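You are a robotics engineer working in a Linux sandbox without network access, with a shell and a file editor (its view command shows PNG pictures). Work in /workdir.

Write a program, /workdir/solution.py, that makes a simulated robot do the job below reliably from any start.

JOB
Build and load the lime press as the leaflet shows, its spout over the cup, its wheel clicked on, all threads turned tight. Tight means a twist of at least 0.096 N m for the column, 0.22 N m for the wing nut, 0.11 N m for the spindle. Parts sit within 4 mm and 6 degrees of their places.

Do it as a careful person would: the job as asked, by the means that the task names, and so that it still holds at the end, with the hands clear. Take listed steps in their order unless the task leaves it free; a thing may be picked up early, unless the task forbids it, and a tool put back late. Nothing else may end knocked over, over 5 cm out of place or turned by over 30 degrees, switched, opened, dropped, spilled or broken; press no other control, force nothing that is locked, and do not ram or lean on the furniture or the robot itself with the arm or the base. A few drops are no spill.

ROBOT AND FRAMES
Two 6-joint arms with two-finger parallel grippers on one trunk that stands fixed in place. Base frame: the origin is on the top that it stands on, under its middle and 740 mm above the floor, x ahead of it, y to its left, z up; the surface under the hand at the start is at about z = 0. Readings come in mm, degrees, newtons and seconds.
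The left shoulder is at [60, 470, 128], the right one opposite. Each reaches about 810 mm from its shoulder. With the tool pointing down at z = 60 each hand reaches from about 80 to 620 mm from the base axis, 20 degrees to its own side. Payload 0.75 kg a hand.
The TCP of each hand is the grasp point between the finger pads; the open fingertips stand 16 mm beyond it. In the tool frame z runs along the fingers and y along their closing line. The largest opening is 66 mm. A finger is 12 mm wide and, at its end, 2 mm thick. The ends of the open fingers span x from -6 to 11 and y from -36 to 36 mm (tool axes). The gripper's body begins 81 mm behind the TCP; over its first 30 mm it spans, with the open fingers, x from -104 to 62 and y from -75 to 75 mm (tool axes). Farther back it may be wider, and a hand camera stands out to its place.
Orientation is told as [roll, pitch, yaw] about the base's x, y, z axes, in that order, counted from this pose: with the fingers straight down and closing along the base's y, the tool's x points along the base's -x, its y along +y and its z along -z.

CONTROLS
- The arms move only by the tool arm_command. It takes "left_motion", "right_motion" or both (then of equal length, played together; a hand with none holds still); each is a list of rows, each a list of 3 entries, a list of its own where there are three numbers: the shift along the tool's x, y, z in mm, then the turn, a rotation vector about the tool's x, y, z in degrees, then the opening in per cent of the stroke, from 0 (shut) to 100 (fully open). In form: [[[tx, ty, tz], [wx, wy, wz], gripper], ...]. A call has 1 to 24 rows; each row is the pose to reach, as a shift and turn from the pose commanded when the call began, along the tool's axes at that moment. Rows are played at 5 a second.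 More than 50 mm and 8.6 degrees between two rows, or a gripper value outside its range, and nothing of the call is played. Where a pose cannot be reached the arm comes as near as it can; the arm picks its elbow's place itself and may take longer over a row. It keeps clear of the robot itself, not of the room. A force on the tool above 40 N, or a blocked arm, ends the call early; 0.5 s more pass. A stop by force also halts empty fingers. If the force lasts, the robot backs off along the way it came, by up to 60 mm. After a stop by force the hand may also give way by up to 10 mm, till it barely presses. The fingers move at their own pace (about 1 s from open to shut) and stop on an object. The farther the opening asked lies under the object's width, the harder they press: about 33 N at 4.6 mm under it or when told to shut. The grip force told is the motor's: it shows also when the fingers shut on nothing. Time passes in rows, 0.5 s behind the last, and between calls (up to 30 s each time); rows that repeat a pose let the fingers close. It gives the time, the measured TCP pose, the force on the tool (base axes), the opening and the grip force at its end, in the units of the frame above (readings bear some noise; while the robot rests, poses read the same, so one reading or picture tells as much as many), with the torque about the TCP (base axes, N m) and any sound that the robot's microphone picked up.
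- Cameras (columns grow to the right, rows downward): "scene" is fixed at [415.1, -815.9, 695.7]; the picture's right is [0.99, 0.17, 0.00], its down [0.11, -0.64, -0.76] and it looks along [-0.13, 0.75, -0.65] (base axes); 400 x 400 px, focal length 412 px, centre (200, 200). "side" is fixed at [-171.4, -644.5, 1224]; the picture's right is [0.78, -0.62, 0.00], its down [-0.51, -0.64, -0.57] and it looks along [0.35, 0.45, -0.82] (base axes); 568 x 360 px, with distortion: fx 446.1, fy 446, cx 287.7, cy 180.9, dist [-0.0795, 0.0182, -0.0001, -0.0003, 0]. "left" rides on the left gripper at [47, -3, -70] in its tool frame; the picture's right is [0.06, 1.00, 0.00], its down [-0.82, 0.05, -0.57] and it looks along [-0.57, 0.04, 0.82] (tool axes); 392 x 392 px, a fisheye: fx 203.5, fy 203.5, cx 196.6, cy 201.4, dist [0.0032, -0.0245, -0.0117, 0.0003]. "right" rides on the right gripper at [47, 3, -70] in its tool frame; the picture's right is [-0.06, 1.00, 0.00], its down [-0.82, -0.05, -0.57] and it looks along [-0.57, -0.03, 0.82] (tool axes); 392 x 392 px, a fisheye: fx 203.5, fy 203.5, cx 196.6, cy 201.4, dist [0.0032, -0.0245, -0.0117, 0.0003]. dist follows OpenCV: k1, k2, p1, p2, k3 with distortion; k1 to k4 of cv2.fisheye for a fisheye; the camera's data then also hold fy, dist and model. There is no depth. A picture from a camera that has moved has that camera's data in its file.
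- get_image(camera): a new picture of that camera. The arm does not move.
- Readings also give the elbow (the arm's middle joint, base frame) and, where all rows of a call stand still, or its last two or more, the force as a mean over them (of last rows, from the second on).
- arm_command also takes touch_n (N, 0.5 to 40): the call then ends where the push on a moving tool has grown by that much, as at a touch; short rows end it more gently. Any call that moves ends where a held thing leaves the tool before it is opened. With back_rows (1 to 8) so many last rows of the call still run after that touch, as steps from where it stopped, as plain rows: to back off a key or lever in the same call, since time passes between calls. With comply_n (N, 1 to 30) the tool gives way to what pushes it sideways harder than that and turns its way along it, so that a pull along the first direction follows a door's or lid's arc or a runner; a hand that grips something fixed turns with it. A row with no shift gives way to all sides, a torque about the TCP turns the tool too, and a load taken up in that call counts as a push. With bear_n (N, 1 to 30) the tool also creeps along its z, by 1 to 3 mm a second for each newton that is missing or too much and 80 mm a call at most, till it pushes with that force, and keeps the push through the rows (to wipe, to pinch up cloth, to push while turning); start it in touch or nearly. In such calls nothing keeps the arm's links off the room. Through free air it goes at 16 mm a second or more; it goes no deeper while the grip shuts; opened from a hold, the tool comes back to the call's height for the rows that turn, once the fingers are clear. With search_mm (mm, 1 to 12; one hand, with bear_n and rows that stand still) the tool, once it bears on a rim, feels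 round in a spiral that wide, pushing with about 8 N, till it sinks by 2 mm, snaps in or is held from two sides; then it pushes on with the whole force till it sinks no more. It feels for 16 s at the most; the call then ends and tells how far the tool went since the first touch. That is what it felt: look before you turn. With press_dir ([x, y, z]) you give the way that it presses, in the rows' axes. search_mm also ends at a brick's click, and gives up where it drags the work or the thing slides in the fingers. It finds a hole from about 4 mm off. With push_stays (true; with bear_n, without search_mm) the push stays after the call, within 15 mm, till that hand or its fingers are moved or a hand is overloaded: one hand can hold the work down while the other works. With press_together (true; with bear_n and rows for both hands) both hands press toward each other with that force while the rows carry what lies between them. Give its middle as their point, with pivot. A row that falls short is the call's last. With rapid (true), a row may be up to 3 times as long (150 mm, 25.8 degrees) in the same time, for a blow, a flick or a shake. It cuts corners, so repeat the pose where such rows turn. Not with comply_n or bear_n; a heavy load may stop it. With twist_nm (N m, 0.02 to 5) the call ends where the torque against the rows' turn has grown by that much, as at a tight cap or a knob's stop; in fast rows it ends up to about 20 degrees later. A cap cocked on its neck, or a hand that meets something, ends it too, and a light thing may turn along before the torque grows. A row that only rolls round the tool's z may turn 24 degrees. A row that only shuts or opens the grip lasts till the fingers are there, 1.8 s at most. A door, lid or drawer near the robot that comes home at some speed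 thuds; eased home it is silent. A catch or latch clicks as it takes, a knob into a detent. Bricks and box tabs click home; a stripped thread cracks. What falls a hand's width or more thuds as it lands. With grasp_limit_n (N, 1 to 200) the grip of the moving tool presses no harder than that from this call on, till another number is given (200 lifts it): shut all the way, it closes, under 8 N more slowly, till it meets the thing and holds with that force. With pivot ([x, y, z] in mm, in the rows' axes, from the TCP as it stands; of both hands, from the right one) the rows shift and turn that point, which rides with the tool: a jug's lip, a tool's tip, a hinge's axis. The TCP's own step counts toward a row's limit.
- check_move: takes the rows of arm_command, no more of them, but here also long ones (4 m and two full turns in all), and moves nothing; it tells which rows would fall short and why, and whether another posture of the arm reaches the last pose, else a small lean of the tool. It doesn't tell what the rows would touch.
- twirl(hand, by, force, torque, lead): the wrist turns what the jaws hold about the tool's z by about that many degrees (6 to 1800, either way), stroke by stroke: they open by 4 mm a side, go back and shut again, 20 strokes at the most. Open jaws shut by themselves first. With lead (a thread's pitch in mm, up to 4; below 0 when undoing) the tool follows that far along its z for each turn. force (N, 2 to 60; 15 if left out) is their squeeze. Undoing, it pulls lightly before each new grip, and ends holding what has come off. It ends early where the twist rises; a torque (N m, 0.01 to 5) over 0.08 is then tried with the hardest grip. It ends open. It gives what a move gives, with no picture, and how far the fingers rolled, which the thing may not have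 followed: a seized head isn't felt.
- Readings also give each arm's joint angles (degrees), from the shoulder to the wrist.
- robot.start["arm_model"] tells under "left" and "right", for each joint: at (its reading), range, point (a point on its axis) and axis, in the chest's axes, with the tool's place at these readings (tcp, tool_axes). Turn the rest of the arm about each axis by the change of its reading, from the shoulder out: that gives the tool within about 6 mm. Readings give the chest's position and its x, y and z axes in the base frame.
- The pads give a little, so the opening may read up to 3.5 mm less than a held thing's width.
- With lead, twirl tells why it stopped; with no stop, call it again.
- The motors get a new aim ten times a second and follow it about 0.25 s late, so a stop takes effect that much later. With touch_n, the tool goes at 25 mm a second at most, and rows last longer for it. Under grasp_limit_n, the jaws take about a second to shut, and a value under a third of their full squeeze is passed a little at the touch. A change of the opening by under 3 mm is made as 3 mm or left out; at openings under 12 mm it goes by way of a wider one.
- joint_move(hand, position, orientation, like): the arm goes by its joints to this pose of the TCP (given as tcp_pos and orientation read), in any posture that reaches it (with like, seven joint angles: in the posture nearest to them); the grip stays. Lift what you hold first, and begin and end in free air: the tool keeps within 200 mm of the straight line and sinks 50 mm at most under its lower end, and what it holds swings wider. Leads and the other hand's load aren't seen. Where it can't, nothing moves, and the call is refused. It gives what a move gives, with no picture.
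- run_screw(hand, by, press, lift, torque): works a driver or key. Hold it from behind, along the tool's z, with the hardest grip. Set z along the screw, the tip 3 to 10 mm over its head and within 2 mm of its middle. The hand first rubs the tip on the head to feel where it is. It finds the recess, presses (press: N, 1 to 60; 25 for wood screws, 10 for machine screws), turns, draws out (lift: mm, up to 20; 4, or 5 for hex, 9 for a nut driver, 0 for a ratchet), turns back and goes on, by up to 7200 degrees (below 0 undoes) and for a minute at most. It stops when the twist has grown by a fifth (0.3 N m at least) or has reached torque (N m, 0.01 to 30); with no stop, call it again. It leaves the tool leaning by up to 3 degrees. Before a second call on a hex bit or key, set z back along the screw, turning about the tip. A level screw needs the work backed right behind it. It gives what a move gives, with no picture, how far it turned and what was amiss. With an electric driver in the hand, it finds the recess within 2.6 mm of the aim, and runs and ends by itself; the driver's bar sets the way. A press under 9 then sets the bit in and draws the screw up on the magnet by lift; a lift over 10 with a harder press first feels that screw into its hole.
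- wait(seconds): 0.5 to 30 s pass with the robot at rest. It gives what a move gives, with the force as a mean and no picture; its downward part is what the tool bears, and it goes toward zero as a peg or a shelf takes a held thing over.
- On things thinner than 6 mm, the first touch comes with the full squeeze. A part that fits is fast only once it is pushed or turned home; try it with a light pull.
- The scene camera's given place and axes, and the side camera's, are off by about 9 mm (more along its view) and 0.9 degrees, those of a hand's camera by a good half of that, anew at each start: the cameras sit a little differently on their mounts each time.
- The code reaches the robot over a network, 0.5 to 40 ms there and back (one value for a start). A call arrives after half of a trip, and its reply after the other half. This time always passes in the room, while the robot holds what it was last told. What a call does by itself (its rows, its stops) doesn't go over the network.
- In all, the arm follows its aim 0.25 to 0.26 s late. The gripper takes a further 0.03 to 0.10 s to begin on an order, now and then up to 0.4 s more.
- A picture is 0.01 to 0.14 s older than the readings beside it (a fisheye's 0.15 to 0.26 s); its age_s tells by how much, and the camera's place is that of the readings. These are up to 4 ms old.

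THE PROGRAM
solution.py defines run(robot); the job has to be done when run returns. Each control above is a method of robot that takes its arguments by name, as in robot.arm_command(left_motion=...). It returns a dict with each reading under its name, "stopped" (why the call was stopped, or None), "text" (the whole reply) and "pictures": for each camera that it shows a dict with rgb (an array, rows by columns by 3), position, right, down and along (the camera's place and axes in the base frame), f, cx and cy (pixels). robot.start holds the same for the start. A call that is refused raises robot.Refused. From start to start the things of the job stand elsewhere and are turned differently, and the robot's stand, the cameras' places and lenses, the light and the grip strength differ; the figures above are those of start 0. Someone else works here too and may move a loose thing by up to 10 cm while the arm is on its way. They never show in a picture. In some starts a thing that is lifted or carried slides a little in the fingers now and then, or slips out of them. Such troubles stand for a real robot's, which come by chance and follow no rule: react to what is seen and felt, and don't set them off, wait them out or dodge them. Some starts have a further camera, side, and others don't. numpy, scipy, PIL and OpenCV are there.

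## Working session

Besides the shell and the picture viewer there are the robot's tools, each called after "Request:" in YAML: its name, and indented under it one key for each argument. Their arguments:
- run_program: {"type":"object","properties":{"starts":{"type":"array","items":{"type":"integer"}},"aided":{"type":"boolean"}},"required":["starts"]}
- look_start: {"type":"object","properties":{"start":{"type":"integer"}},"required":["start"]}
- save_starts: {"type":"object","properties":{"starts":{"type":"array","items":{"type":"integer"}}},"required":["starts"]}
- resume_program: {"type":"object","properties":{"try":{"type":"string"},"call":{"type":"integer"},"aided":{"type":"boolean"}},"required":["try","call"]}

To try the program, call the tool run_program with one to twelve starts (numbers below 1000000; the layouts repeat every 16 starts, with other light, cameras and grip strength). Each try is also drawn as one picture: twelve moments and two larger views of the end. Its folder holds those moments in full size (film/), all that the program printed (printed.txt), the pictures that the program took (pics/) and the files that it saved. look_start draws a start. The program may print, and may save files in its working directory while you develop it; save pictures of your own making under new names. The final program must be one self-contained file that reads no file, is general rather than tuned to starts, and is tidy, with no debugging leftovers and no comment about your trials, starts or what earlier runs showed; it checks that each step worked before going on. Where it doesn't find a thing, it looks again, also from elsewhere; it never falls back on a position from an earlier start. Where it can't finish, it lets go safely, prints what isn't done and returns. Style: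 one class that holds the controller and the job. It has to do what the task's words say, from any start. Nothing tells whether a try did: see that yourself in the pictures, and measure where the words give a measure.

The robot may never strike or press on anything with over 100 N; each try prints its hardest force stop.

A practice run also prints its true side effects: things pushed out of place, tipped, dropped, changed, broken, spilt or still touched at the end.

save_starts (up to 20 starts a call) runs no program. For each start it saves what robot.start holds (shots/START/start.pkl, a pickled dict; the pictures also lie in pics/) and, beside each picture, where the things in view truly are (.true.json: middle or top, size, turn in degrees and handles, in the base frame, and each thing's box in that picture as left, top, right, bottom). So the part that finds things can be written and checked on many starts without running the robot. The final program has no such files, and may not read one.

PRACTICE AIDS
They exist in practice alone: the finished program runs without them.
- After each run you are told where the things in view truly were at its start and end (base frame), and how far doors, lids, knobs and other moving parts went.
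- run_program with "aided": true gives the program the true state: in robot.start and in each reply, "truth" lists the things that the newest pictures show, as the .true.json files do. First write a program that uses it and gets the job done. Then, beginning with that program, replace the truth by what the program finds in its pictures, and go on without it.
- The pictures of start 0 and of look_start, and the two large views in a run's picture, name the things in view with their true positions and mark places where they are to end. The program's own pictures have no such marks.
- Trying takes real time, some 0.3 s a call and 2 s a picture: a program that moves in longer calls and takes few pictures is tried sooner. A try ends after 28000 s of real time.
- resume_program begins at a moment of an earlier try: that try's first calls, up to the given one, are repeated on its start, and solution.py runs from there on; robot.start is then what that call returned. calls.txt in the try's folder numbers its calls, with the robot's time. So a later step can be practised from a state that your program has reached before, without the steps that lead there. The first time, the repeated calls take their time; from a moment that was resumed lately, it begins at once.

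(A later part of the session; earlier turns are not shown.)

```bash
cd /workdir; cat src/s_job* src/z_run.py src/o_stock*; cat src/c_parts*
```

```text
    # ------------------------------------------------------------ the job

    def steps(self):
        """Gives each part its site, and the leaflet's steps in their order, each as what is done and with which part."""
        parts = {kind: [part for part in self.parts if part.kind == kind] for kind in SHAPES}
        (cup,), (pan,), (disc,), (basket,), (plunger,), (bar,), (spindle,), (wheel,) = (parts[kind] for kind in (
            "cup", "pan", "disc", "basket", "plunger", "crossbar", "spindle", "wheel"))
        sides, threaded = (STUD_SPAN, -STUD_SPAN), (8, 6, 6, 12, 0)
        pedestal = site([PRESS_AT, 0, 52], 8, 1.6, yaw=180, play=1.5, slack=(3.5, 4, 4, 5, 20))
        steps = [
            (self.stack, cup, site([RING_AT, 0, PLATE_TOP], 7.3, play=2, slack=(3.8, 3.5, 3.5, 5, 0))),
            (self.stack, pan, pedestal),
            (self.aim, pan, pedestal),
            (self.stack, disc, site([PRESS_AT, 0, 63.2], 8, 1.3, on=pan, play=4)),
            (self.stack, basket, site([PRESS_AT, 0, 63.2], 8, on=disc, play=6)),
            *((self.load, lime, site([PRESS_AT, 0, 125.2 - drop], drop, release=drop, on=basket, play=9, slack=(10, 14, 7, 25, 0)))
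              for lime, drop in zip(parts["lime"], (54, 42))),
            (self.stack, plunger, site([PRESS_AT, 0, 96.2], 29, release=1, on=basket, play=8)),
            (self.aim, pan, pedestal),
            *((self.fasten, column, site([PRESS_AT, side, PLATE_TOP], 16, release=5, slack=threaded))
              for column, side in zip(parts["column"], sides)),
            (self.stack, bar, site([PRESS_AT, 0, 156.5], 28.5, 1.0, yaw=90, slack=(5, 4.5, 4.5, 4, 0))),
            *((self.stack, washer, site([PRESS_AT, side, 168.5], 16.5, 1.3, release=5.5, high=True, slack=(4.5, 7, 4.2, 25, 0)))
              for washer, side in zip(parts["washer"], sides)),
            *((self.fasten, nut, site([PRESS_AT, side, 171], 14, 1.5, release=7.5, high=True, slack=threaded))
              for nut, side in zip(parts["nut"], sides)),
            (self.fasten, spindle, site([PRESS_AT, 0, 152], 22.5, 2.0, release=20, sink=1.65, high=True, slack=threaded)),
            (self.click_on, wheel, site([PRESS_AT, 0, 218], 12, 1.3, release=2, push=18, high=True, slack=(5, 7, 7, 8, 0))),
        ]
        for _, part, part.site in steps:
            part.attempt = 0
        return [(self.move_off, part) for part in parts["nut"] + [spindle]] + [step[:2] for step in steps]

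    def move_off(self, part):
        """Lays a small part that lies close to the base farther off, while the press is not yet in the way."""
        def close():
            return distance_to([(self.base(), [PLATE])], place(part.frame, part.shape.middle)[None]) < 59

        if part.attempt < 3 and part.frame is not None and close():
            views = self.locate(part)
            if close() and not self.stand_up(part, views):
                self.lay_anew(part, views, 80)

    def carry_out(self, action, part):
        """Does one step; after trouble it clears the hand and tries again."""
        searches = 0
        for part.attempt in range(7):
            try:
                return action(part)
            except (Trouble, self.robot.Refused) as trouble:
                print(f"{trouble}.")
                with contextlib.suppress(Trouble, self.robot.Refused):
                    self.recover(put_back=part.attempt % 2 or action == self.move_off)
                searches += isinstance(trouble, Missing)
                if searches > 1:
                    break
        raise Trouble(f"the {part.kind} cannot be fitted")

    def recover(self, put_back):
        """Raises the working hand; an empty one is opened, a load may be put back to be taken anew."""
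        arm = self.busy
        if arm is None:
            return
        if not arm.load:
            self.grip(arm, min(OPEN, self.width(arm) + 10), grasp_limit_n=200)
        tool = self.tool(arm)
        ways = [moved(tool, Z * 25), tool @ pose(-Z * 25), moved(tool, Z * 15 + unit(arm.shoulder - tool[:3, 3]) * 15)]
        obstacles, carried = self.obstacles([arm.load]), self.carried_points(arm)
        best = max(ways, key=lambda way: self.room_at(arm, way, obstacles, carried))
        if reach_to_spare(arm.shoulder, best) > 0:
            self.slide(arm, best, 8)
        if not arm.load:
            self.grip(arm, OPEN)
        elif put_back:
            self.put_back(arm)

    def withdraw(self):
        """Puts down what is still held and takes the hands away from the press."""
        for _ in range(3):
            with contextlib.suppress(Trouble, self.robot.Refused):
                if self.busy and self.busy.load:
                    self.put_back(self.busy)
                if self.busy:
                    self.park(self.busy)
                return
            with contextlib.suppress(Trouble, self.robot.Refused):
                self.recover(put_back=False)

    def prepare(self):
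        """Finds the base and the parts, and calibrates both hands at the base."""
        self.take_stock(self.calibrate())
        for arm in self.arms.values():
            for roll, lean in ((0, 25), (50, 5), (-50, 5)):
                with contextlib.suppress(Trouble):
                    self.view_base(arm, roll, lean, 170, 120)
        self.started = True

    def build(self):
        steps = None
        try:
            self.prepare()
            steps = self.steps()
            while steps:
                self.carry_out(*steps[0])
                steps.pop(0)
            print("The press is built and loaded.")
        except (Trouble, self.robot.Refused) as trouble:
            print(f"Stopped: {trouble}. Not fitted:", ", ".join(part.kind for action, part in steps if action not in (self.move_off, self.aim)) if steps else "all parts")
        finally:
            self.withdraw()


def run(robot):
    LimePress(robot).build()

    # ------------------------------------------------------------ finding the parts

    def take_stock(self, views):
        """Notes where the boards and all parts lie."""
        for kind, form, full, closing in (("board", BOARD, BOARD, 4), ("tray", TRAY, FULL_TRAY, 11)):
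            patch = find_patch(views, full.cue, 10, closing, self.is_free)
            if patch is not None:
                showing = best_views(full, patch, views, 4)
                fits = [fit_board(full, patch @ pose(rotation=turn(Z * yaw)), showing, 75, 6) for yaw in (0, 90, 180, 270)]
                self.boards[kind] = Data(frame=max(fits, key=evidence).frame, shape=form)
        for kind in STOCK:
            part = Data(kind=kind, shape=SHAPES[kind], frame=None, site=None, seat=None, source=None, hints=None,
                        misses=[], failures=[], fallen=False, released=False, cramped=False, attempt=0)
            self.parts.append(part)
            part.frame = next(iter(self.spot(part, views)), None)

    def is_free(self, point, part=None):
        """Whether a loose part may lie here: not under the leaflet, within the press or within another part."""
        x, y, z = place(inverse(self.base()), point)
        x -= 0.55 * max(0.0, z - 20)
        others = self.placed([part]) + [(self.base(), BASE.solids[1:] if part and part.fallen else BASE.solids)]
        return (not (x > 186 and abs(y) < 212 + 35 * (x > 200)) and distance_to(others, point[None]) > 3
                and all(norm(point[:2] - arm.shoulder[:2]) > 105 for arm in self.arms.values())
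                and point[0] > (-50 if self.started else 70) and abs(point[1]) < 590 and norm(point[:2]) > 70
                and not (part and sum(norm(point - miss) < 15 for miss in part.misses) > 1))

    def spot(self, part, views):
        """The free places at which the views may show a part, the likeliest first."""
        if not views:
            return []
        form = part.shape
        known, outlined = self.placed([part]) + [(self.base(), BASE.solids[part.fallen and form.cue != "red":])], []
        if part.fallen and (form.faint or form.gleams):
            found = outlined_places(form, [masked(view, known) for view in views], self.obstacles([part]))
            outlined = [frame for _, frame in found if self.is_free(place(frame, form.middle), part)]
            if form.faint:
                return outlined
        known.append((self.base(), LEAFLET.solids))
        if form.cue == "steel" and "board" in self.boards:
            known.append((self.boards["board"].frame, BOARD.solids))
        views = [masked(view, known) for view in views]
        tilts = form.lies if part.kind == "spindle" else (0, *form.lies[:part.fallen or part.kind == "nut"])
        levels = (5, 20) if part.fallen else (20,) if part.kind == "washer" else (5,)
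        frames = sightings(form, views, tilts, levels, lambda point: self.is_free(point, part), self.floors())
        if part.kind == "column" and "tray" in self.boards:
            stands = [pose(point) for point in place(self.boards["tray"].frame, COLUMN_PLACES)]
            frames = [frame for frame in stands if self.is_free(place(frame, form.middle), part)] + frames
        return frames[:2] + outlined[:1] + frames[2:]


# ---------------------------------------------------------------- the parts (origin under the middle)

def shape(*solids, rims=(), hollow=None, cue=None, mark=None, faint=False, period=0, lies=(), tips=(), rests=()):
    """hollow: radius, floor and top of a well. cue: the material that shows on the solid mark (or on all).

    faint: on the bare table it has the table's colour. period: the turn about z after which it looks the same, 0 if round.
    lies: the tilts at which it rests when toppled. tips: from how far over it still falls upright, and onto its side.
    rests: for bright steel, the tilts and heights of its middle at which it can lie on the table and the boards.
    """
    height, solids[0].hollow = max(body.high[2] for body in solids), hollow
    return Data(solids=solids, rims=rims, hollow=hollow, cue=cue, marks=[mark] if mark else solids, faint=faint,
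                period=period, lies=lies, tips=tips, rests=rests, height=height, middle=Z * height / 2,
                gleams=cue == "steel" and bool(lies))


def wing(side):
    rim = ((7.5, 1), (13.3, 3.2), (19.5, 11.5), (18.6, 17.8), (15.2, 20.6), (10.5, 18), (7.3, 10))
    return solid([[side * x, y, z] for x, z in rim for y in (-1.6, 1.6)])


PLATE_TOP, RING_AT, PRESS_AT, STUD_SPAN, STUD_TOP = 18.0, -45.1, 22.9, 70.0, 34.0
LIME_ROOM, SURELY_IN = 4.6, 5.2
PEDESTAL = cylinder(30, PLATE_TOP, 60, (PRESS_AT, 0))
STUDS = [cylinder(3.7, PLATE_TOP, STUD_TOP, (PRESS_AT, side * STUD_SPAN)) for side in (1, -1)]
PLATE = box((-76.6, 76.6), (-99.1, 99.1), (10.6, PLATE_TOP))
BASE = shape(box((-78, 78), (-100, 100), (0, PLATE_TOP)), PEDESTAL, cylinder(27, PLATE_TOP, 25, (RING_AT, 0)), *STUDS)
LEAFLET = shape(solid([[x, y, z] for x, z in ((182, 0), (332, 260), (420, 0), (420, 260)) for y in (-232, 228)]))
TRAY = shape(box((-135, 135), (-120, 120), (0, 10)), box((81.6, 120.4), (-79.4, -40.6), (10, 41)),
             *(box((8, 52), (y - 4, y + 4), (10, 22)) for y in (-45, 45)),
             *(cylinder(4, 10, 25, (x, 88)) for x in (-95, -35)))
TABLE = box((-900, 900), (-900, 900), (-50, 0))
MAST = [cylinder(62, 0, 10), cylinder(60, 10, 45), cylinder(28, 45, 700)]
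COLUMN_PLACES = np.array([[100.0, 85.0, 10.0], [100.0, 25.0, 10.0]])
FULL_TRAY = shape(*TRAY.solids, box((16, 46), (-88, 88), (22, 34)), *(cylinder(9.6, 10, 148.5, at[:2]) for at in COLUMN_PLACES),
                  cue="tray", mark=TRAY.solids[0])
BOARD = shape(box((-135, 135), (-120, 120), (0, 10)), cue="white")

SHAPES = {
    "cup": shape(cylinder(21.9, 0, 36), rims=[circle(21.9, 36), circle(18.9, 36), circle(21.9, 0)], cue="blue",
                 mark=cylinder(21, 20, 36), lies=(90, 180), tips=(28, 28)),
    "pan": shape(cylinder(41.9, 8.3, 27), cylinder(33, 0, 8.3), box((38, 59.5), (-6.2, 6.2), (11, 18.6)),
                 rims=[circle(41.5, 27)], hollow=(41.1, 11.2, 27), cue="grey", period=360),
    "disc": shape(cylinder(25.3, 1.5, 8), rims=[circle(4.6, 8)], cue="black"),
    "basket": shape(cylinder(29.2, 0, 62), rims=[circle(28.8, 62), circle(28.8, 0)], hollow=(27.6, 0, 62), cue="grey",
                    mark=cylinder(29, 45, 62), faint=True, lies=(90,), tips=(22,)),
    "lime": shape(cylinder(22.6, 0, 12), rims=[circle(20.7, 12)], cue="green"),
    "plunger": shape(cylinder(25.3, 0.5, 10), cylinder(8.7, 10, 56), rims=[circle(8.7, 56), circle(25.3, 0.5)],
                     cue="wood", mark=cylinder(25, 6, 14), faint=True, lies=(110,), tips=(34,)),
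    "column": shape(cylinder(9.6, 0, 138.5), cylinder(3.9, 138.5, 167), rims=[circle(9.6, 138.5)], cue="steel",
                    mark=cylinder(9.6, 136, 144), faint=True, lies=(90,)),
    "crossbar": shape(box((-88, 88), (-15, 15), (0, 12)), cylinder(11.9, 12, 18), cue="red", period=180,
                      rims=[circle(6.7, 18), *(circle(4.4, 12, (x, 0)) for x in (-STUD_SPAN, STUD_SPAN))]),
    "washer": shape(cylinder(11, 0, 3), rims=[circle(4.85, 3)], cue="steel"),
    "nut": shape(cylinder(7.8, 0, 9.6), wing(1), wing(-1), cue="brass", period=180, lies=(90, 119), tips=(40,)),
    "spindle": shape(cylinder(5.8, 0, 50), cylinder(14, 50, 66), cylinder(5.6, 66, 78), cue="steel", lies=(81,),
                     rests=((81, 12), (81, 22), (69, 19), (93.5, 15.3))),
    "wheel": shape(solid(circle(28, 0), circle(28, 17), circle(26.3, 20), circle(22, 22)), cue="black",
                   lies=(90, 180), tips=(58, 8)),
}
SPOUT, SPOUT_AT = shape(box((-7, 10.5), (-6.2, 6.2), (0, 7.6))), pose([49, 0, 11])
TOP_RIMS = {"washer": ((11, 3),), "nut": ((7.8, 9.6), (4.2, 9.6)), "spindle": ((14, 66), (5.6, 78))}


def crossbar_with(fitted):
    """The crossbar on the columns' studs, with the round bodies of parts on it, each given as kind and place."""
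    studs = [(side * STUD_SPAN, 0) for side in (1, -1)]
    solids = [*SHAPES["crossbar"].solids, *(cylinder(3.9, 12, 28.5, at) for at in studs)]
    rims = [circle(6.7, 18), circle(11.9, 18), *(circle(3.6, 28.5, at) for at in studs),
            np.array([[-88.0, -15, 12], [88, -15, 12], [88, 15, 12], [-88, 15, 12]])]
    for kind, at in fitted:
        solids += [solid(body.corners + at) for body in SHAPES[kind].solids[:1 if kind == "nut" else None]]
        rims += [circle(radius, z) + at for radius, z in TOP_RIMS[kind]]
    return shape(*solids, rims=rims)


PAD = np.array([3.0, 0.0, 16.5])
# How far those parts that are prone to it may slide (mm) and swivel (degrees) between the pads.
SWIVELS = {"column": (9, 35), "spindle": (9, 20), "washer": (3, 75)}
ANY_SPIN, LEANS = range(0, 360, 15), (0, 10, -10, 20, -20, 30, -30, 38, 46)


def grips(point, width, depth, squeeze=200, spins=ANY_SPIN, leans=LEANS, gap=16, cost=0, awkward=0, side=0, low=False):
    """Tool poses in a part's axes that hold it at a point, with the fingertips reaching depth beyond it.

    awkward: what speaks against the grip at the part's site. With a side of 90 or -90 the fingers close along the
    part's own axis. A low grip needs the tips on the floor.
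    """
    return [Data(tool=pose(point - axes @ (PAD - Z * depth), axes), point=point, lean=lean, width=width, squeeze=squeeze,
                 depth=depth, low=low, side=side, opening=min(OPEN, width + gap), cost=cost + 0.25 * abs(lean),
                 awkward=awkward)
            for spin in spins for lean in leans for axes in [turn(X * side) @ tool_axes(spin, lean)]]


def narrowed(usual):
    """The same grips for a cramped place, with the fingers opened no more than they must."""
    return [Data(**{**vars(grip), "opening": min(grip.opening, grip.width + 7)}) for grip in usual]


GRIPS = {
    "cup": (grips(Z * 27, 43.8, 11, squeeze=9)
            + grips(Z * 18, 43.8, 8, squeeze=9, leans=(56, 68, 135, 146, -56, -68, -135, -146), cost=30)),
    "pan": [grip for at in range(50, 320, 20)
            for grip in grips(turn(Z * at) @ [41.2, 0, 22], 1.6, 6, spins=(at + 90, at - 90), leans=LEANS[:7], gap=20)],
    "spout": grips(np.array([54.5, 0, 15]), 12.4, 5, squeeze=6, spins=(0, 180), leans=range(-45, 46, 15), gap=20),
    "disc": grips(Z * 5.5, 50.6, 4, gap=12, leans=LEANS[:4]) + grips(Z * 5.5, 50.6, 4, gap=12, leans=LEANS[4:8], awkward=60),
    "basket": grips(Z * 50, 58.4, 11, squeeze=20) + grips(Z * 35, 58.4, 9, squeeze=20, leans=(54, 66, -54, -66), cost=30),
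    "lime": grips(Z * 9, 45.2, 4, squeeze=5, leans=LEANS[:8]),
    "plunger": grips(Z * 49, 17.4, 8) + grips(Z * 34, 17.4, 6, leans=(68, 78, 88, -68, -78, -88), cost=30),
    "column": (grips(Z * 126, 19.2, 13, leans=LEANS + (56, 64, 75, -48, -56, -64))
               + [grip for at in (108, 88) for grip in grips(Z * at, 19.2, 7, leans=(46, 56, 64, 75), gap=12, cost=30)]
               + [grip for at in (72, 45) for grip in grips(Z * at, 19.2, 7, leans=(70, 90, 110, -90), gap=12, cost=110 - at)]),
    "crossbar": grips(Z * 6.5, 30, 6, spins=(0, 180)),
    "washer": grips(Z * 1.5, 22, 3.5, low=True),
    "nut": (grips(Z * 5.5, 15.6, 4, spins=(0, 180))
            + grips(Z * 13, 39, 4.5, spins=(90, 270), leans=LEANS + (56,), gap=12)
            + grips(Z * 13, 39, 4.5, spins=(90, 270), leans=(75, 90, -75, -90), gap=12, cost=40)
            + [grip for side in (90, -90)
               for grip in grips(Z * 4.8, 9.6, -1, spins=(0, 180), leans=range(-45, 46, 15), gap=12, side=side)]),
    "spindle": (grips(Z * 58, 28, 8, leans=LEANS + (48, 56, -48, -56, -64)) + grips(Z * 58, 28, 8, leans=(64, 75), cost=15)
                + grips(Z * 38, 11.6, 4, leans=(64, 75, 90), gap=12, cost=40, awkward=60)),
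    "wheel": grips(Z * 12, 56, 8) + grips(Z * 10, 56, 7, leans=(60, 75, 135, 146, -60, -75, -135, -146), cost=30),
}


def base_edges(eye):
    """The edges at which the base's red falls off: round the plate, at the ring and at the studs."""
    plate = line_edges(hull(PLATE.corners, eye), PLATE.centre, eye, spacing=0.018)
    pieces = [plate[(np.abs(plate[:, 0, 0]) < 68) | (np.abs(plate[:, 0, 1]) < 90)]]
    out = circle(1, 0)
    along, near = np.cross(Z, out), out @ (eye - X * RING_AT) > 25
    for radius, side in ((24.0, -1), (26.7, 1)):
        points = X * RING_AT + out * radius + Z * (PLATE_TOP + 7.3 * (near == (side < 0)))[:, None]
        pieces.append(np.stack([points, points + 0.3 * along, points + 0.3 * side * out], 1))
    for stud in STUDS:
        edges = line_edges(hull(stud.corners, eye), stud.centre, eye)
        pieces.append(np.stack([edges[:, 0], edges[:, 1], 2 * edges[:, 0] - edges[:, 2]], 1))
    edges = np.vstack(pieces)
    return edges[~hidden(edges[:, 0], eye, PEDESTAL)]


# ---------------------------------------------------------------- room that the hand needs

def lattice(xs, ys, zs, spacing=16):
    axes = [np.linspace(low, high, int((high - low) / spacing) + 2) for low, high in (xs, ys, zs)]
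    points = np.array(list(itertools.product(*axes)))
    return points[((points == points.min(0)) | (points == points.max(0))).any(1)]


HAND_POINTS = np.vstack([lattice((-42, 24), (-76, 76), (-110, -76)), lattice((-104, -42), (-24, 24), (-145, -84)),
                         lattice((30, 62), (-12, 12), (-96, -70)), lattice((-30, 30), (-30, 30), (-200, -125), 25)])
FINGER_POINTS = np.vstack([lattice((back, front), (0, thick), (z, z + 0.01), 10)[::2] for z, back, front, thick in (
    (16.5, -1, 9, 2), (8, -4, 10, 4), (0, -7, 11, 7), (-12, -14, 12, 11), (-25, -22, 14, 14), (-40, -31, 17, 17),
    (-56, -40, 20, 19))])


def finger_points(width):
    right = FINGER_POINTS + Y * width / 2
    return np.vstack([right, right * [1, -1, 1]])


def surface_points(solids):
    points = []
    for body in solids:
        corners = body.corners[::max(1, len(body.corners) // 20)]
        for edge in ConvexHull(corners).simplices[:, :2]:
            a, b = corners[edge]
            points.append(np.linspace(a, b, int(norm(a - b) / 14) + 2))
    return np.unique(np.round(np.vstack(points), 1), axis=0)


def distance_to(obstacles, points):
    """The least distance of the points from any of these (frame, solids), at most 60 mm."""
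    least = 60.0
    for frame, solids in obstacles:
        local = (points - frame[:3, 3]) @ frame[:3, :3]
        for body in solids:
            near = local[((local > body.low - least) & (local < body.high + least)).all(1)]
            if len(near):
                gaps = (near @ body.faces[:, :3].T + body.faces[:, 3]).max(1)
                if body.hollow:
                    radius, floor, _ = body.hollow
                    gaps = np.maximum(gaps, np.minimum(radius - np.hypot(*near[:, :2].T), near[:, 2] - floor))
                least = min(least, gaps.min())
            if least < 0:
                return least
    return least


def distance_to_link(points, a, b):
    along = np.clip((points - a) @ (b - a) / norm(b - a) ** 2, 0, 1)
    return np.linalg.norm(points - a - along[:, None] * (b - a), axis=1).min()


def site(position, entry, step=2.0, release=0.0, yaw=0, sink=3.5, push=9.0, on=None, high=False, play=0.0,
         slack=(3.5, 4, 4, 5, 4)):
    """A seat in the base's axes, entered at the height entry; the hand lets go at the height release.

    The hand aims up to push past the entry. The load is in when it has sunk by sink under the rim; else it is tried a step aside.
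    on: the loose part that it lies in. high: it is on the crossbar. play: how far a part can lie off its middle.
    slack: how far a part may be seen aside, above, below, tilted and turned, and still count as seated.
    """
    return Data(at=pose(position, turn(Z * yaw)), entry=entry, step=step, release=release, sink=sink, push=push, on=on,
                play=play, slack=np.array(slack, float), high=high)


# How a threaded part is held (height on it, depth of the fingertips, shift along the pads, width, the widths that
# tell a good hold, opening, squeeze, the arm's longest stretch), its pitch, how far it is pressed down while its thread
# takes, the rise of torque that tells the end of its thread and the torque, over the wrist's friction, that is tight.
THREADS = {
    "column": Data(height=126, depth=13, shift=0, width=19.2, held=(17, 21), opening=31, squeeze=16, reach=599,
                   pitch=1.25, pressed=-1, notice=0.06, tight=0.12),
    "nut": Data(height=6, depth=7, shift=1.5, width=15.6, held=(13.8, 16.2), opening=44, squeeze=200, reach=592,
                pitch=1.25, pressed=1.6, notice=0.07, tight=0.31),
    "spindle": Data(height=58, depth=8, shift=0, width=28, held=(25.5, 31.5), opening=44, squeeze=14, reach=599,
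                    pitch=5, pressed=3, notice=0.08, tight=0.19),
}
```

```bash
cd /workdir; cat src/q_set*
```

```text
    # ------------------------------------------------------------ looking at the press

    def in_view(self, without=()):
        """The parts as they may hide others from a camera, those in the hands included."""
        for arm in self.arms.values():
            if arm.load:
                arm.load.frame = self.tool(arm) @ arm.hold
        return self.placed(without)

    def sight_base(self, view):
        """Takes up where the base stands now; tells whether that is near where it was, or None if it is hidden."""
        self.doubt[24:, 24:] += np.diag([0.8, 0.8, 0.3]) ** 2
        DEBUG and setattr(self, "was", self.base())
        seen = self.learn_from_base(view, (8, 5, 3, 2.5), self.in_view())
        view.arm.local = view.local
        DEBUG and (seen is False or norm(difference(self.base(), self.was)) > 1) and print("  base", seen, difference(self.base(), self.was)[[0, 1, 5]])
        return seen

    def sight_crossbar(self, views):
        """Takes up where the views show the top of the press; tells whether they do."""
        bar = next(part for part in self.parts if part.kind == "crossbar")
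        fitted = [part for part in self.parts if part.seat is not None and part.site.high and part.kind in TOP_RIMS]
        form = crossbar_with([(part.kind, (inverse(bar.seat) @ part.seat)[:3, 3]) for part in fitted])
        hiding = self.in_view([bar, *fitted, *(part for part in self.parts if part.kind == "column")])
        expected = self.base() @ bar.seat
        fits = [fit_part(form, guess, views, (1.5, 1.5, 0.8, 0.2, 0.2, 1), (3, 2.5, 2), hiding=hiding)
                for guess in best_shifts(form, [expected], views, (7.5, 7.5, 0), hiding)]
        best = max(fits, key=lambda result: result.support - 0.015 * norm((result.frame - expected)[:3, 3]))
        DEBUG and (best.support < 0.42 or norm((best.frame - expected)[:2, 3]) > 2.5) and print("  bar %.2f" % best.support, best.count, difference(best.frame, expected)[[0, 1, 2, 5]])
        if best.support < 0.33:
            return False
        self.drift = best.frame @ inverse(expected)
        self.follow_base()
        return True

    def sight_site(self, arm, site):
        """Takes a look at a site; tells whether the base, and whether the top of the press, may be trusted."""
        view = self.look(arm)
        seen = self.sight_base(view)
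        if arm.load:
            self.check_hold(arm, view)
        return seen is not False, not site.high or self.sight_crossbar([view])

    def face(self, arm, site, pose_of):
        """Takes the hand to a pose over a site and makes sure that the site is where it is thought to be."""
        self.travel(arm, pose_of(), pace=36)
        if not all(self.sight_site(arm, site)):
            self.find_base_again(arm)
            self.travel(arm, pose_of(), pace=36)
            if not self.sight_site(arm, site)[1]:
                raise Trouble("the crossbar is not where it should be")

    # ------------------------------------------------------------ setting parts in their places

    def offset(self, part):
        """How far a seated part lies off the middle of its site, in the base's axes."""
        return np.zeros(3) if part is None or part.seat is None else (part.seat - part.site.at)[:3, 3] * [1, 1, 0]

    def goal(self, part):
        """Where a part is to rest: halfway between its site and the middle of the part that it lies in."""
        return self.press() @ moved(part.site.at, self.offset(part.site.on) / 2)

    def seat(self, part, frame):
        part.frame, part.seat, part.fallen = frame, inverse(self.press()) @ frame, False

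    def turns_of(self, part):
        period = 15 if part.kind == "nut" else part.shape.period or 15
        return [pose(rotation=turn(Z * yaw)) for yaw in range(0, 360, period)]

    def height(self, arm, goal):
        """How far the load is above a goal."""
        return place(self.tool(arm) @ arm.hold, arm.grip.point * [1, 1, 0])[2] - goal[2, 3]

    def hold_at(self, arm, goal, height, shift=np.zeros(3)):
        return moved(goal, shift + Z * height) @ inverse(arm.hold)

    def hover(self, arm):
        """Brings the load over its site and takes a look at both; gives its goal, turned as the hand likes it."""
        part, site = arm.load, arm.load.site
        for _ in range(3):
            uprights, before, spins = self.uprights(part), arm.hold, self.turns_of(part)
            strains = [self.end_strain(arm, self.hold_at(arm, self.goal(part) @ spin, site.release), arm.grip,
                                       site.entry + 12 - site.release, uprights, slack=4) for spin in spins]
            if min(strains) == np.inf:
                raise Trouble(f"the {part.kind} lies badly in the fingers")
            spin = spins[np.argmin(strains)]
            self.face(arm, site, lambda: self.hold_at(arm, self.goal(part) @ spin, site.entry + 12))
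            if norm(difference(arm.hold, before)[3:]) < 6:
                break
        return self.goal(part) @ spin

    def press_to(self, arm, goal, height):
        """Lowers the load towards a height; gives the height that it gets to."""
        start = self.height(arm, goal)
        heights = list(np.linspace(start, height, int(abs(start - height) / 3) + 2)[1:]) + [height]
        self.run_joints(arm, [joints_for(arm.shoulder, self.hold_at(arm, goal, h)) for h in heights], contact=True)
        return self.height(arm, goal)

    def poke(self, arm, goal):
        """Lowers the load onto its seat from just above; gives the height at which it comes to rest."""
        site = arm.load.site
        self.slide(arm, self.hold_at(arm, goal, site.entry + 7), 5)
        self.settle(arm, self.hold_at(arm, goal, site.entry + 3), max(0.6, site.step / 2.5))
        error = (self.tool(arm) @ arm.hold)[:3, 3] - goal[:3, 3]
        if norm(error[:2]) > 5:
            raise Trouble(f"the {arm.load.kind} cannot be brought over its place")
        reached = self.press_to(arm, goal, max(site.entry - 6.5, -2.5))
        if site.entry - SURELY_IN < reached < site.entry + 3 and (self.reply[arm.name + "_ft_force"][2] < 6 or site.push > 9):
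            reached = self.press_to(arm, goal, max(site.entry - site.push, -site.push / 2))
        DEBUG and print("  poke", (goal - self.goal(arm.load))[:3, 3], "at", error, "reached %.1f" % (reached - site.entry), self.reply[arm.name + "_ft_force"])
        return reached

    def feed(self, arm, goal):
        """Pokes the load at its seat until it sinks past the entry; gives the goal as it has been felt.

        Where it does not go in at once, the height of the rim tells how far off the camera has been along its line
        of sight, and the load is tried in widening rings round the place that follows from that.
        """
        part, site, tool, first = arm.load, arm.load.site, self.tool(arm), arm.hold
        sight, deep = unit(goal[:3, 3] + Z * site.entry - place(tool, arm.mount[:3, 3])), site.sink > 3
        rim = self.poke(arm, goal) if deep else -np.inf
        if deep and rim < site.entry - SURELY_IN:
            return goal
        if rim < site.entry - 2:
            aside, inside = moved(goal, unit(tool[:3, 1] * [1, 1, 0]) * (4.5 if deep else 6)), rim - 3
            rim = self.poke(arm, aside)
            if rim < min(inside, site.entry - SURELY_IN):
                return aside
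        error = np.clip(rim - site.entry, -4, 6)
        if not deep and error != rim - site.entry:
            raise Trouble(f"the {part.kind} has missed the rim of its place")
        goal = moved(goal, Z * error + (error - 0.4) * np.array([*sight[:2], 0]) * sight[2] / max(sight[2] ** 2, 0.5))
        rings = [ring * site.step * turn(Z * (at + 30 * ring)) @ X for ring in (1, 2) for at in range(0, 360, 60 // ring)]
        for shift in [np.zeros(3)] + rings[:18 if part.attempt else 6]:
            if part.kind in SWIVELS:
                self.slide(arm, moved(self.tool(arm), Z * (site.entry + 7 - self.height(arm, goal))), 5)
                arm.hold = self.swivelled(arm)
                if norm(difference(arm.hold, first)[:3]) > 15:
                    break
            if self.poke(arm, moved(goal, shift)) < site.entry - site.sink:
                if deep and part.kind in SWIVELS:
                    self.swivelled(arm)
                return moved(goal, shift)
        self.slide(arm, self.hold_at(arm, goal, site.entry + 12), 5)
        raise Trouble(f"the {part.kind} does not go into its place")

    def swivelled(self, arm):
        """The hold as a poke has left it: a long load swivels a little between the pads; more than that is trouble."""
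        before, pivot = arm.hold, place(arm.hold, arm.grip.point)
        self.check_hold(arm, self.look(arm))
        change, lever, arm.hold = difference(arm.hold, before), before[:3, 3] - pivot, before
        if norm(change[:3]) > 7 or norm(change[3:]) > 14:
            raise Trouble(f"the {arm.load.kind} has swivelled in the fingers")
        return swung(before, pivot, Y * np.degrees(np.cross(Y, lever) @ change[:3] / norm(lever) ** 2) * (norm(lever) > 20))

    def lower(self, arm, goal):
        """Lowers the load from over its seat and lets go of it."""
        part, site = arm.load, arm.load.site
        if site.release >= site.entry:
            self.settle(arm, self.hold_at(arm, goal, site.entry + 3))
            self.settle(arm, self.hold_at(arm, goal, site.release))
        else:
            felt = self.feed(arm, goal)
            if self.height(arm, felt) > site.release + 1 and site.sink > 3:
                self.press_to(arm, felt, site.release)
        self.let_go(arm, min(arm.grip.opening, arm.grip.width + dict(disc=3.5, lime=4.5).get(part.kind, 9)))
        self.seat(part, moved(goal, Z * site.release * (part.kind in THREADS)))
        part.released = True
        self.grip(arm, OPEN)

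    def set_in(self, part):
        """Takes up a part, unless a hand holds it already, and sets it on its site."""
        arm = self.holder(part) or self.pick(part)
        self.lower(arm, self.hover(arm))

    def holder(self, part):
        return next((arm for arm in self.arms.values() if arm.load is part), None)

    def two_views(self, part):
        """Two views of a part in the press, by the hand that is there unless the other one can see much more of it."""
        def cost(arm):
            return min((cost for cost, _ in self.vantages(arm, part, views)), default=np.inf) + 70 * (arm is not self.busy)

        views = [self.look(self.busy)] if self.busy else []
        views = [view for view in views if self.share_hidden(part, view.camera[:3, 3]) < 0.8]
        while len(views) < 2:
            arm = self.busy if self.busy and cost(self.busy) < 150 else min(self.arms.values(), key=cost)
            views.append(self.look_at(arm, part, views))
        return views

    def inspect(self, part, views):
        """Tells whether the views show a part on its seat; if they do not, it counts as loose again."""
        form, site = part.shape, part.site
        for view in views:
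            self.sight_base(view)
        views = [self.aligned(view) for view in views]
        if site.high:
            self.sight_crossbar(views)
        goal, hiding = self.goal(part), self.in_view([part])
        rise = np.clip(part.frame[2, 3] - goal[2, 3], 0, site.release) * (part.kind in THREADS)
        guess = pose(goal[:3, 3] + Z * rise, turn(Z * heading(part.frame[:3, 0])))
        seated = refit(form, spun(form, guess), views, (site.slack[0] + 2, site.slack[0] + 2, 1), 0.4, hiding)
        if form.period == 360:
            seated = fit_spout(form, seated.frame, views, hiding)
        loose = refit(form, [pose(guess[:3, 3], seated.frame[:3, :3])], views, (7.5, 7.5, 12), 4, hiding)
        found = loose if 0.85 * loose.support > seated.support else seated
        offset = (inverse(self.press()) @ found.frame - site.at)[:3, 3] * [1, 1, 0]
        above, yaw = (found.frame - guess)[2, 3], heading(found.frame[:3, 0]) - heading(goal[:3, 0])
        errors = [max(norm(offset), norm(offset - self.offset(site.on))), above, -above, angle(found.frame[:3, 2], Z),
                  abs(wrap(yaw)) * (form.period == 360)]
        DEBUG and print("  inspect", part.kind, "%.2f %.2f" % (seated.support, loose.support), offset[:2], np.array(errors))
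        if found.support < 0.25 or (errors > site.slack * (1 + 0.18 * part.attempt)).any():
            part.frame, part.seat, part.fallen = found.frame if found.support > 0.4 else guess, None, True
            return False
        offset *= min(1.0, site.play / (norm(offset) + 1e-6))
        self.seat(part, self.press() @ moved(site.at, offset + Z * rise) @ pose(rotation=turn(Z * yaw * (part.kind != "crossbar"))))
        return True

    def turns_up(self, part):
        """Tells whether a part that has given trouble rests on its seat after all; if it is far off, checks that seat."""
        if not part.fallen or self.holder(part):
            return False
        self.find_base_again(self.busy or self.nearest_arm(self.goal(part)[:3, 3]))
        views = self.locate(part)
        if norm((part.frame - self.goal(part))[:2, 3]) < 12:
            return self.inspect(part, views)
        if part.site.on and part.released:
            self.stack(part.site.on)
        part.released = False
        return False

    def stack(self, part):
        """Sets a part in its place and sees that it sits there."""
        if not self.turns_up(part):
            if part.seat is None:
                self.set_in(part)
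            if not self.inspect(part, self.two_views(part)):
                raise Trouble(f"the {part.kind} does not sit in its place")

    def aim(self, pan):
        """Sees that the spout points at the middle of the cup, and swings it there if it does not."""
        for count in range(3):
            views = self.two_views(Data(kind="spout", shape=SPOUT, frame=pan.frame @ SPOUT_AT))
            for view in views:
                self.sight_base(view)
            found = fit_spout(pan.shape, pan.frame, [self.aligned(view) for view in views], self.in_view([pan]), 39)
            if found.support < 0.22:
                raise Trouble("the spout is not to be seen")
            self.seat(pan, pose(pan.frame[:3, 3], turn(Z * heading(found.frame[:3, 0]))))
            DEBUG and print("  spout %.2f %.1f" % (found.support, wrap(heading(pan.seat[:3, 0]) - 180)), near_truth(self, pan))
            if angle(pan.seat[:3, 0], pan.site.at[:3, 0]) < 2.5 + 0.5 * (count + pan.attempt):
                return
            self.swing(pan)
        raise Trouble("the spout is not over the cup")

    def swing(self, pan):
        """Turns the pan on its seat with the spout between the fingers."""
        def aimed():
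            return pose(pan.frame[:3, 3], self.goal(pan)[:3, :3])

        obstacles, back = self.uprights(pan) + [(pan.frame, pan.shape.solids[:2])], pose(-Z * 35)
        options = [(grip.cost + sum(self.strain(arm, frame @ tool, (grip.opening, grip.width), obstacles)
                                    for frame in (pan.frame, aimed()) for tool in (grip.tool, grip.tool @ back)), arm, grip)
                   for arm in self.arms.values() for grip in GRIPS["spout"]]
        cost, arm, grip = min(options, key=lambda option: option[0])
        DEBUG and print("  swing", arm.name, grip.lean, "cost %.0f" % cost)
        if cost == np.inf:
            raise Trouble("no hand can reach the spout")
        self.face(arm, pan.site, lambda: pan.frame @ grip.tool @ back)
        arm.opening = grip.opening
        self.slide(arm, pan.frame @ grip.tool @ pose(-Z * 12), 6)
        self.settle(arm, pan.frame @ grip.tool, 1.2)
        self.grip(arm, grip.width + 4.5, grasp_limit_n=grip.squeeze)
        self.settle(arm, aimed() @ grip.tool, 0.6, 2)
        self.grip(arm, grip.width)
        self.let_go(arm, grip.opening, 35)
        self.seat(pan, aimed())
        self.grip(arm, OPEN)

    def load(self, lime):
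        """Lets a slice down into the basket and sees that it lies in the middle."""
        basket = lime.site.on
        if basket.seat is None:
            self.stack(basket)
        self.stack(lime)
        for _ in range(2 * (lime.attempt < 3)):
            if max(norm(self.offset(lime)), norm(self.offset(lime) - self.offset(basket))) > 2.7:
                self.centre(lime, basket)
                self.stack(basket)
                self.stack(lime)

    def centre(self, lime, basket):
        """Lifts the basket off the disc and pushes a slice to the middle with its wall."""
        plan = self.plan(basket, arms=[self.busy])
        if plan:
            arm = self.grasp(basket, plan, self.two_views(basket))
            goal, lift = pose(self.goal(basket)[:3, 3], turn(Z * heading(basket.frame[:3, 0]))), basket.site.entry + 4
            self.slide(arm, moved(self.tool(arm), Z * lift), 4)
            self.sight_site(arm, basket.site)
            goal[:3, 3] = self.goal(basket)[:3, 3]
            push = unit((goal - lime.frame)[:3, 3] * [1, 1, 0]) * LIME_ROOM
            self.settle(arm, self.hold_at(arm, goal, lift, 0.5 * push), 1.0, 2)
            self.settle(arm, self.hold_at(arm, goal, lift, push), 0.7, 1)
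            DEBUG and print("  centre", push, (self.tool(arm) @ arm.hold - goal)[:3, 3])
            self.lower(arm, goal)
```

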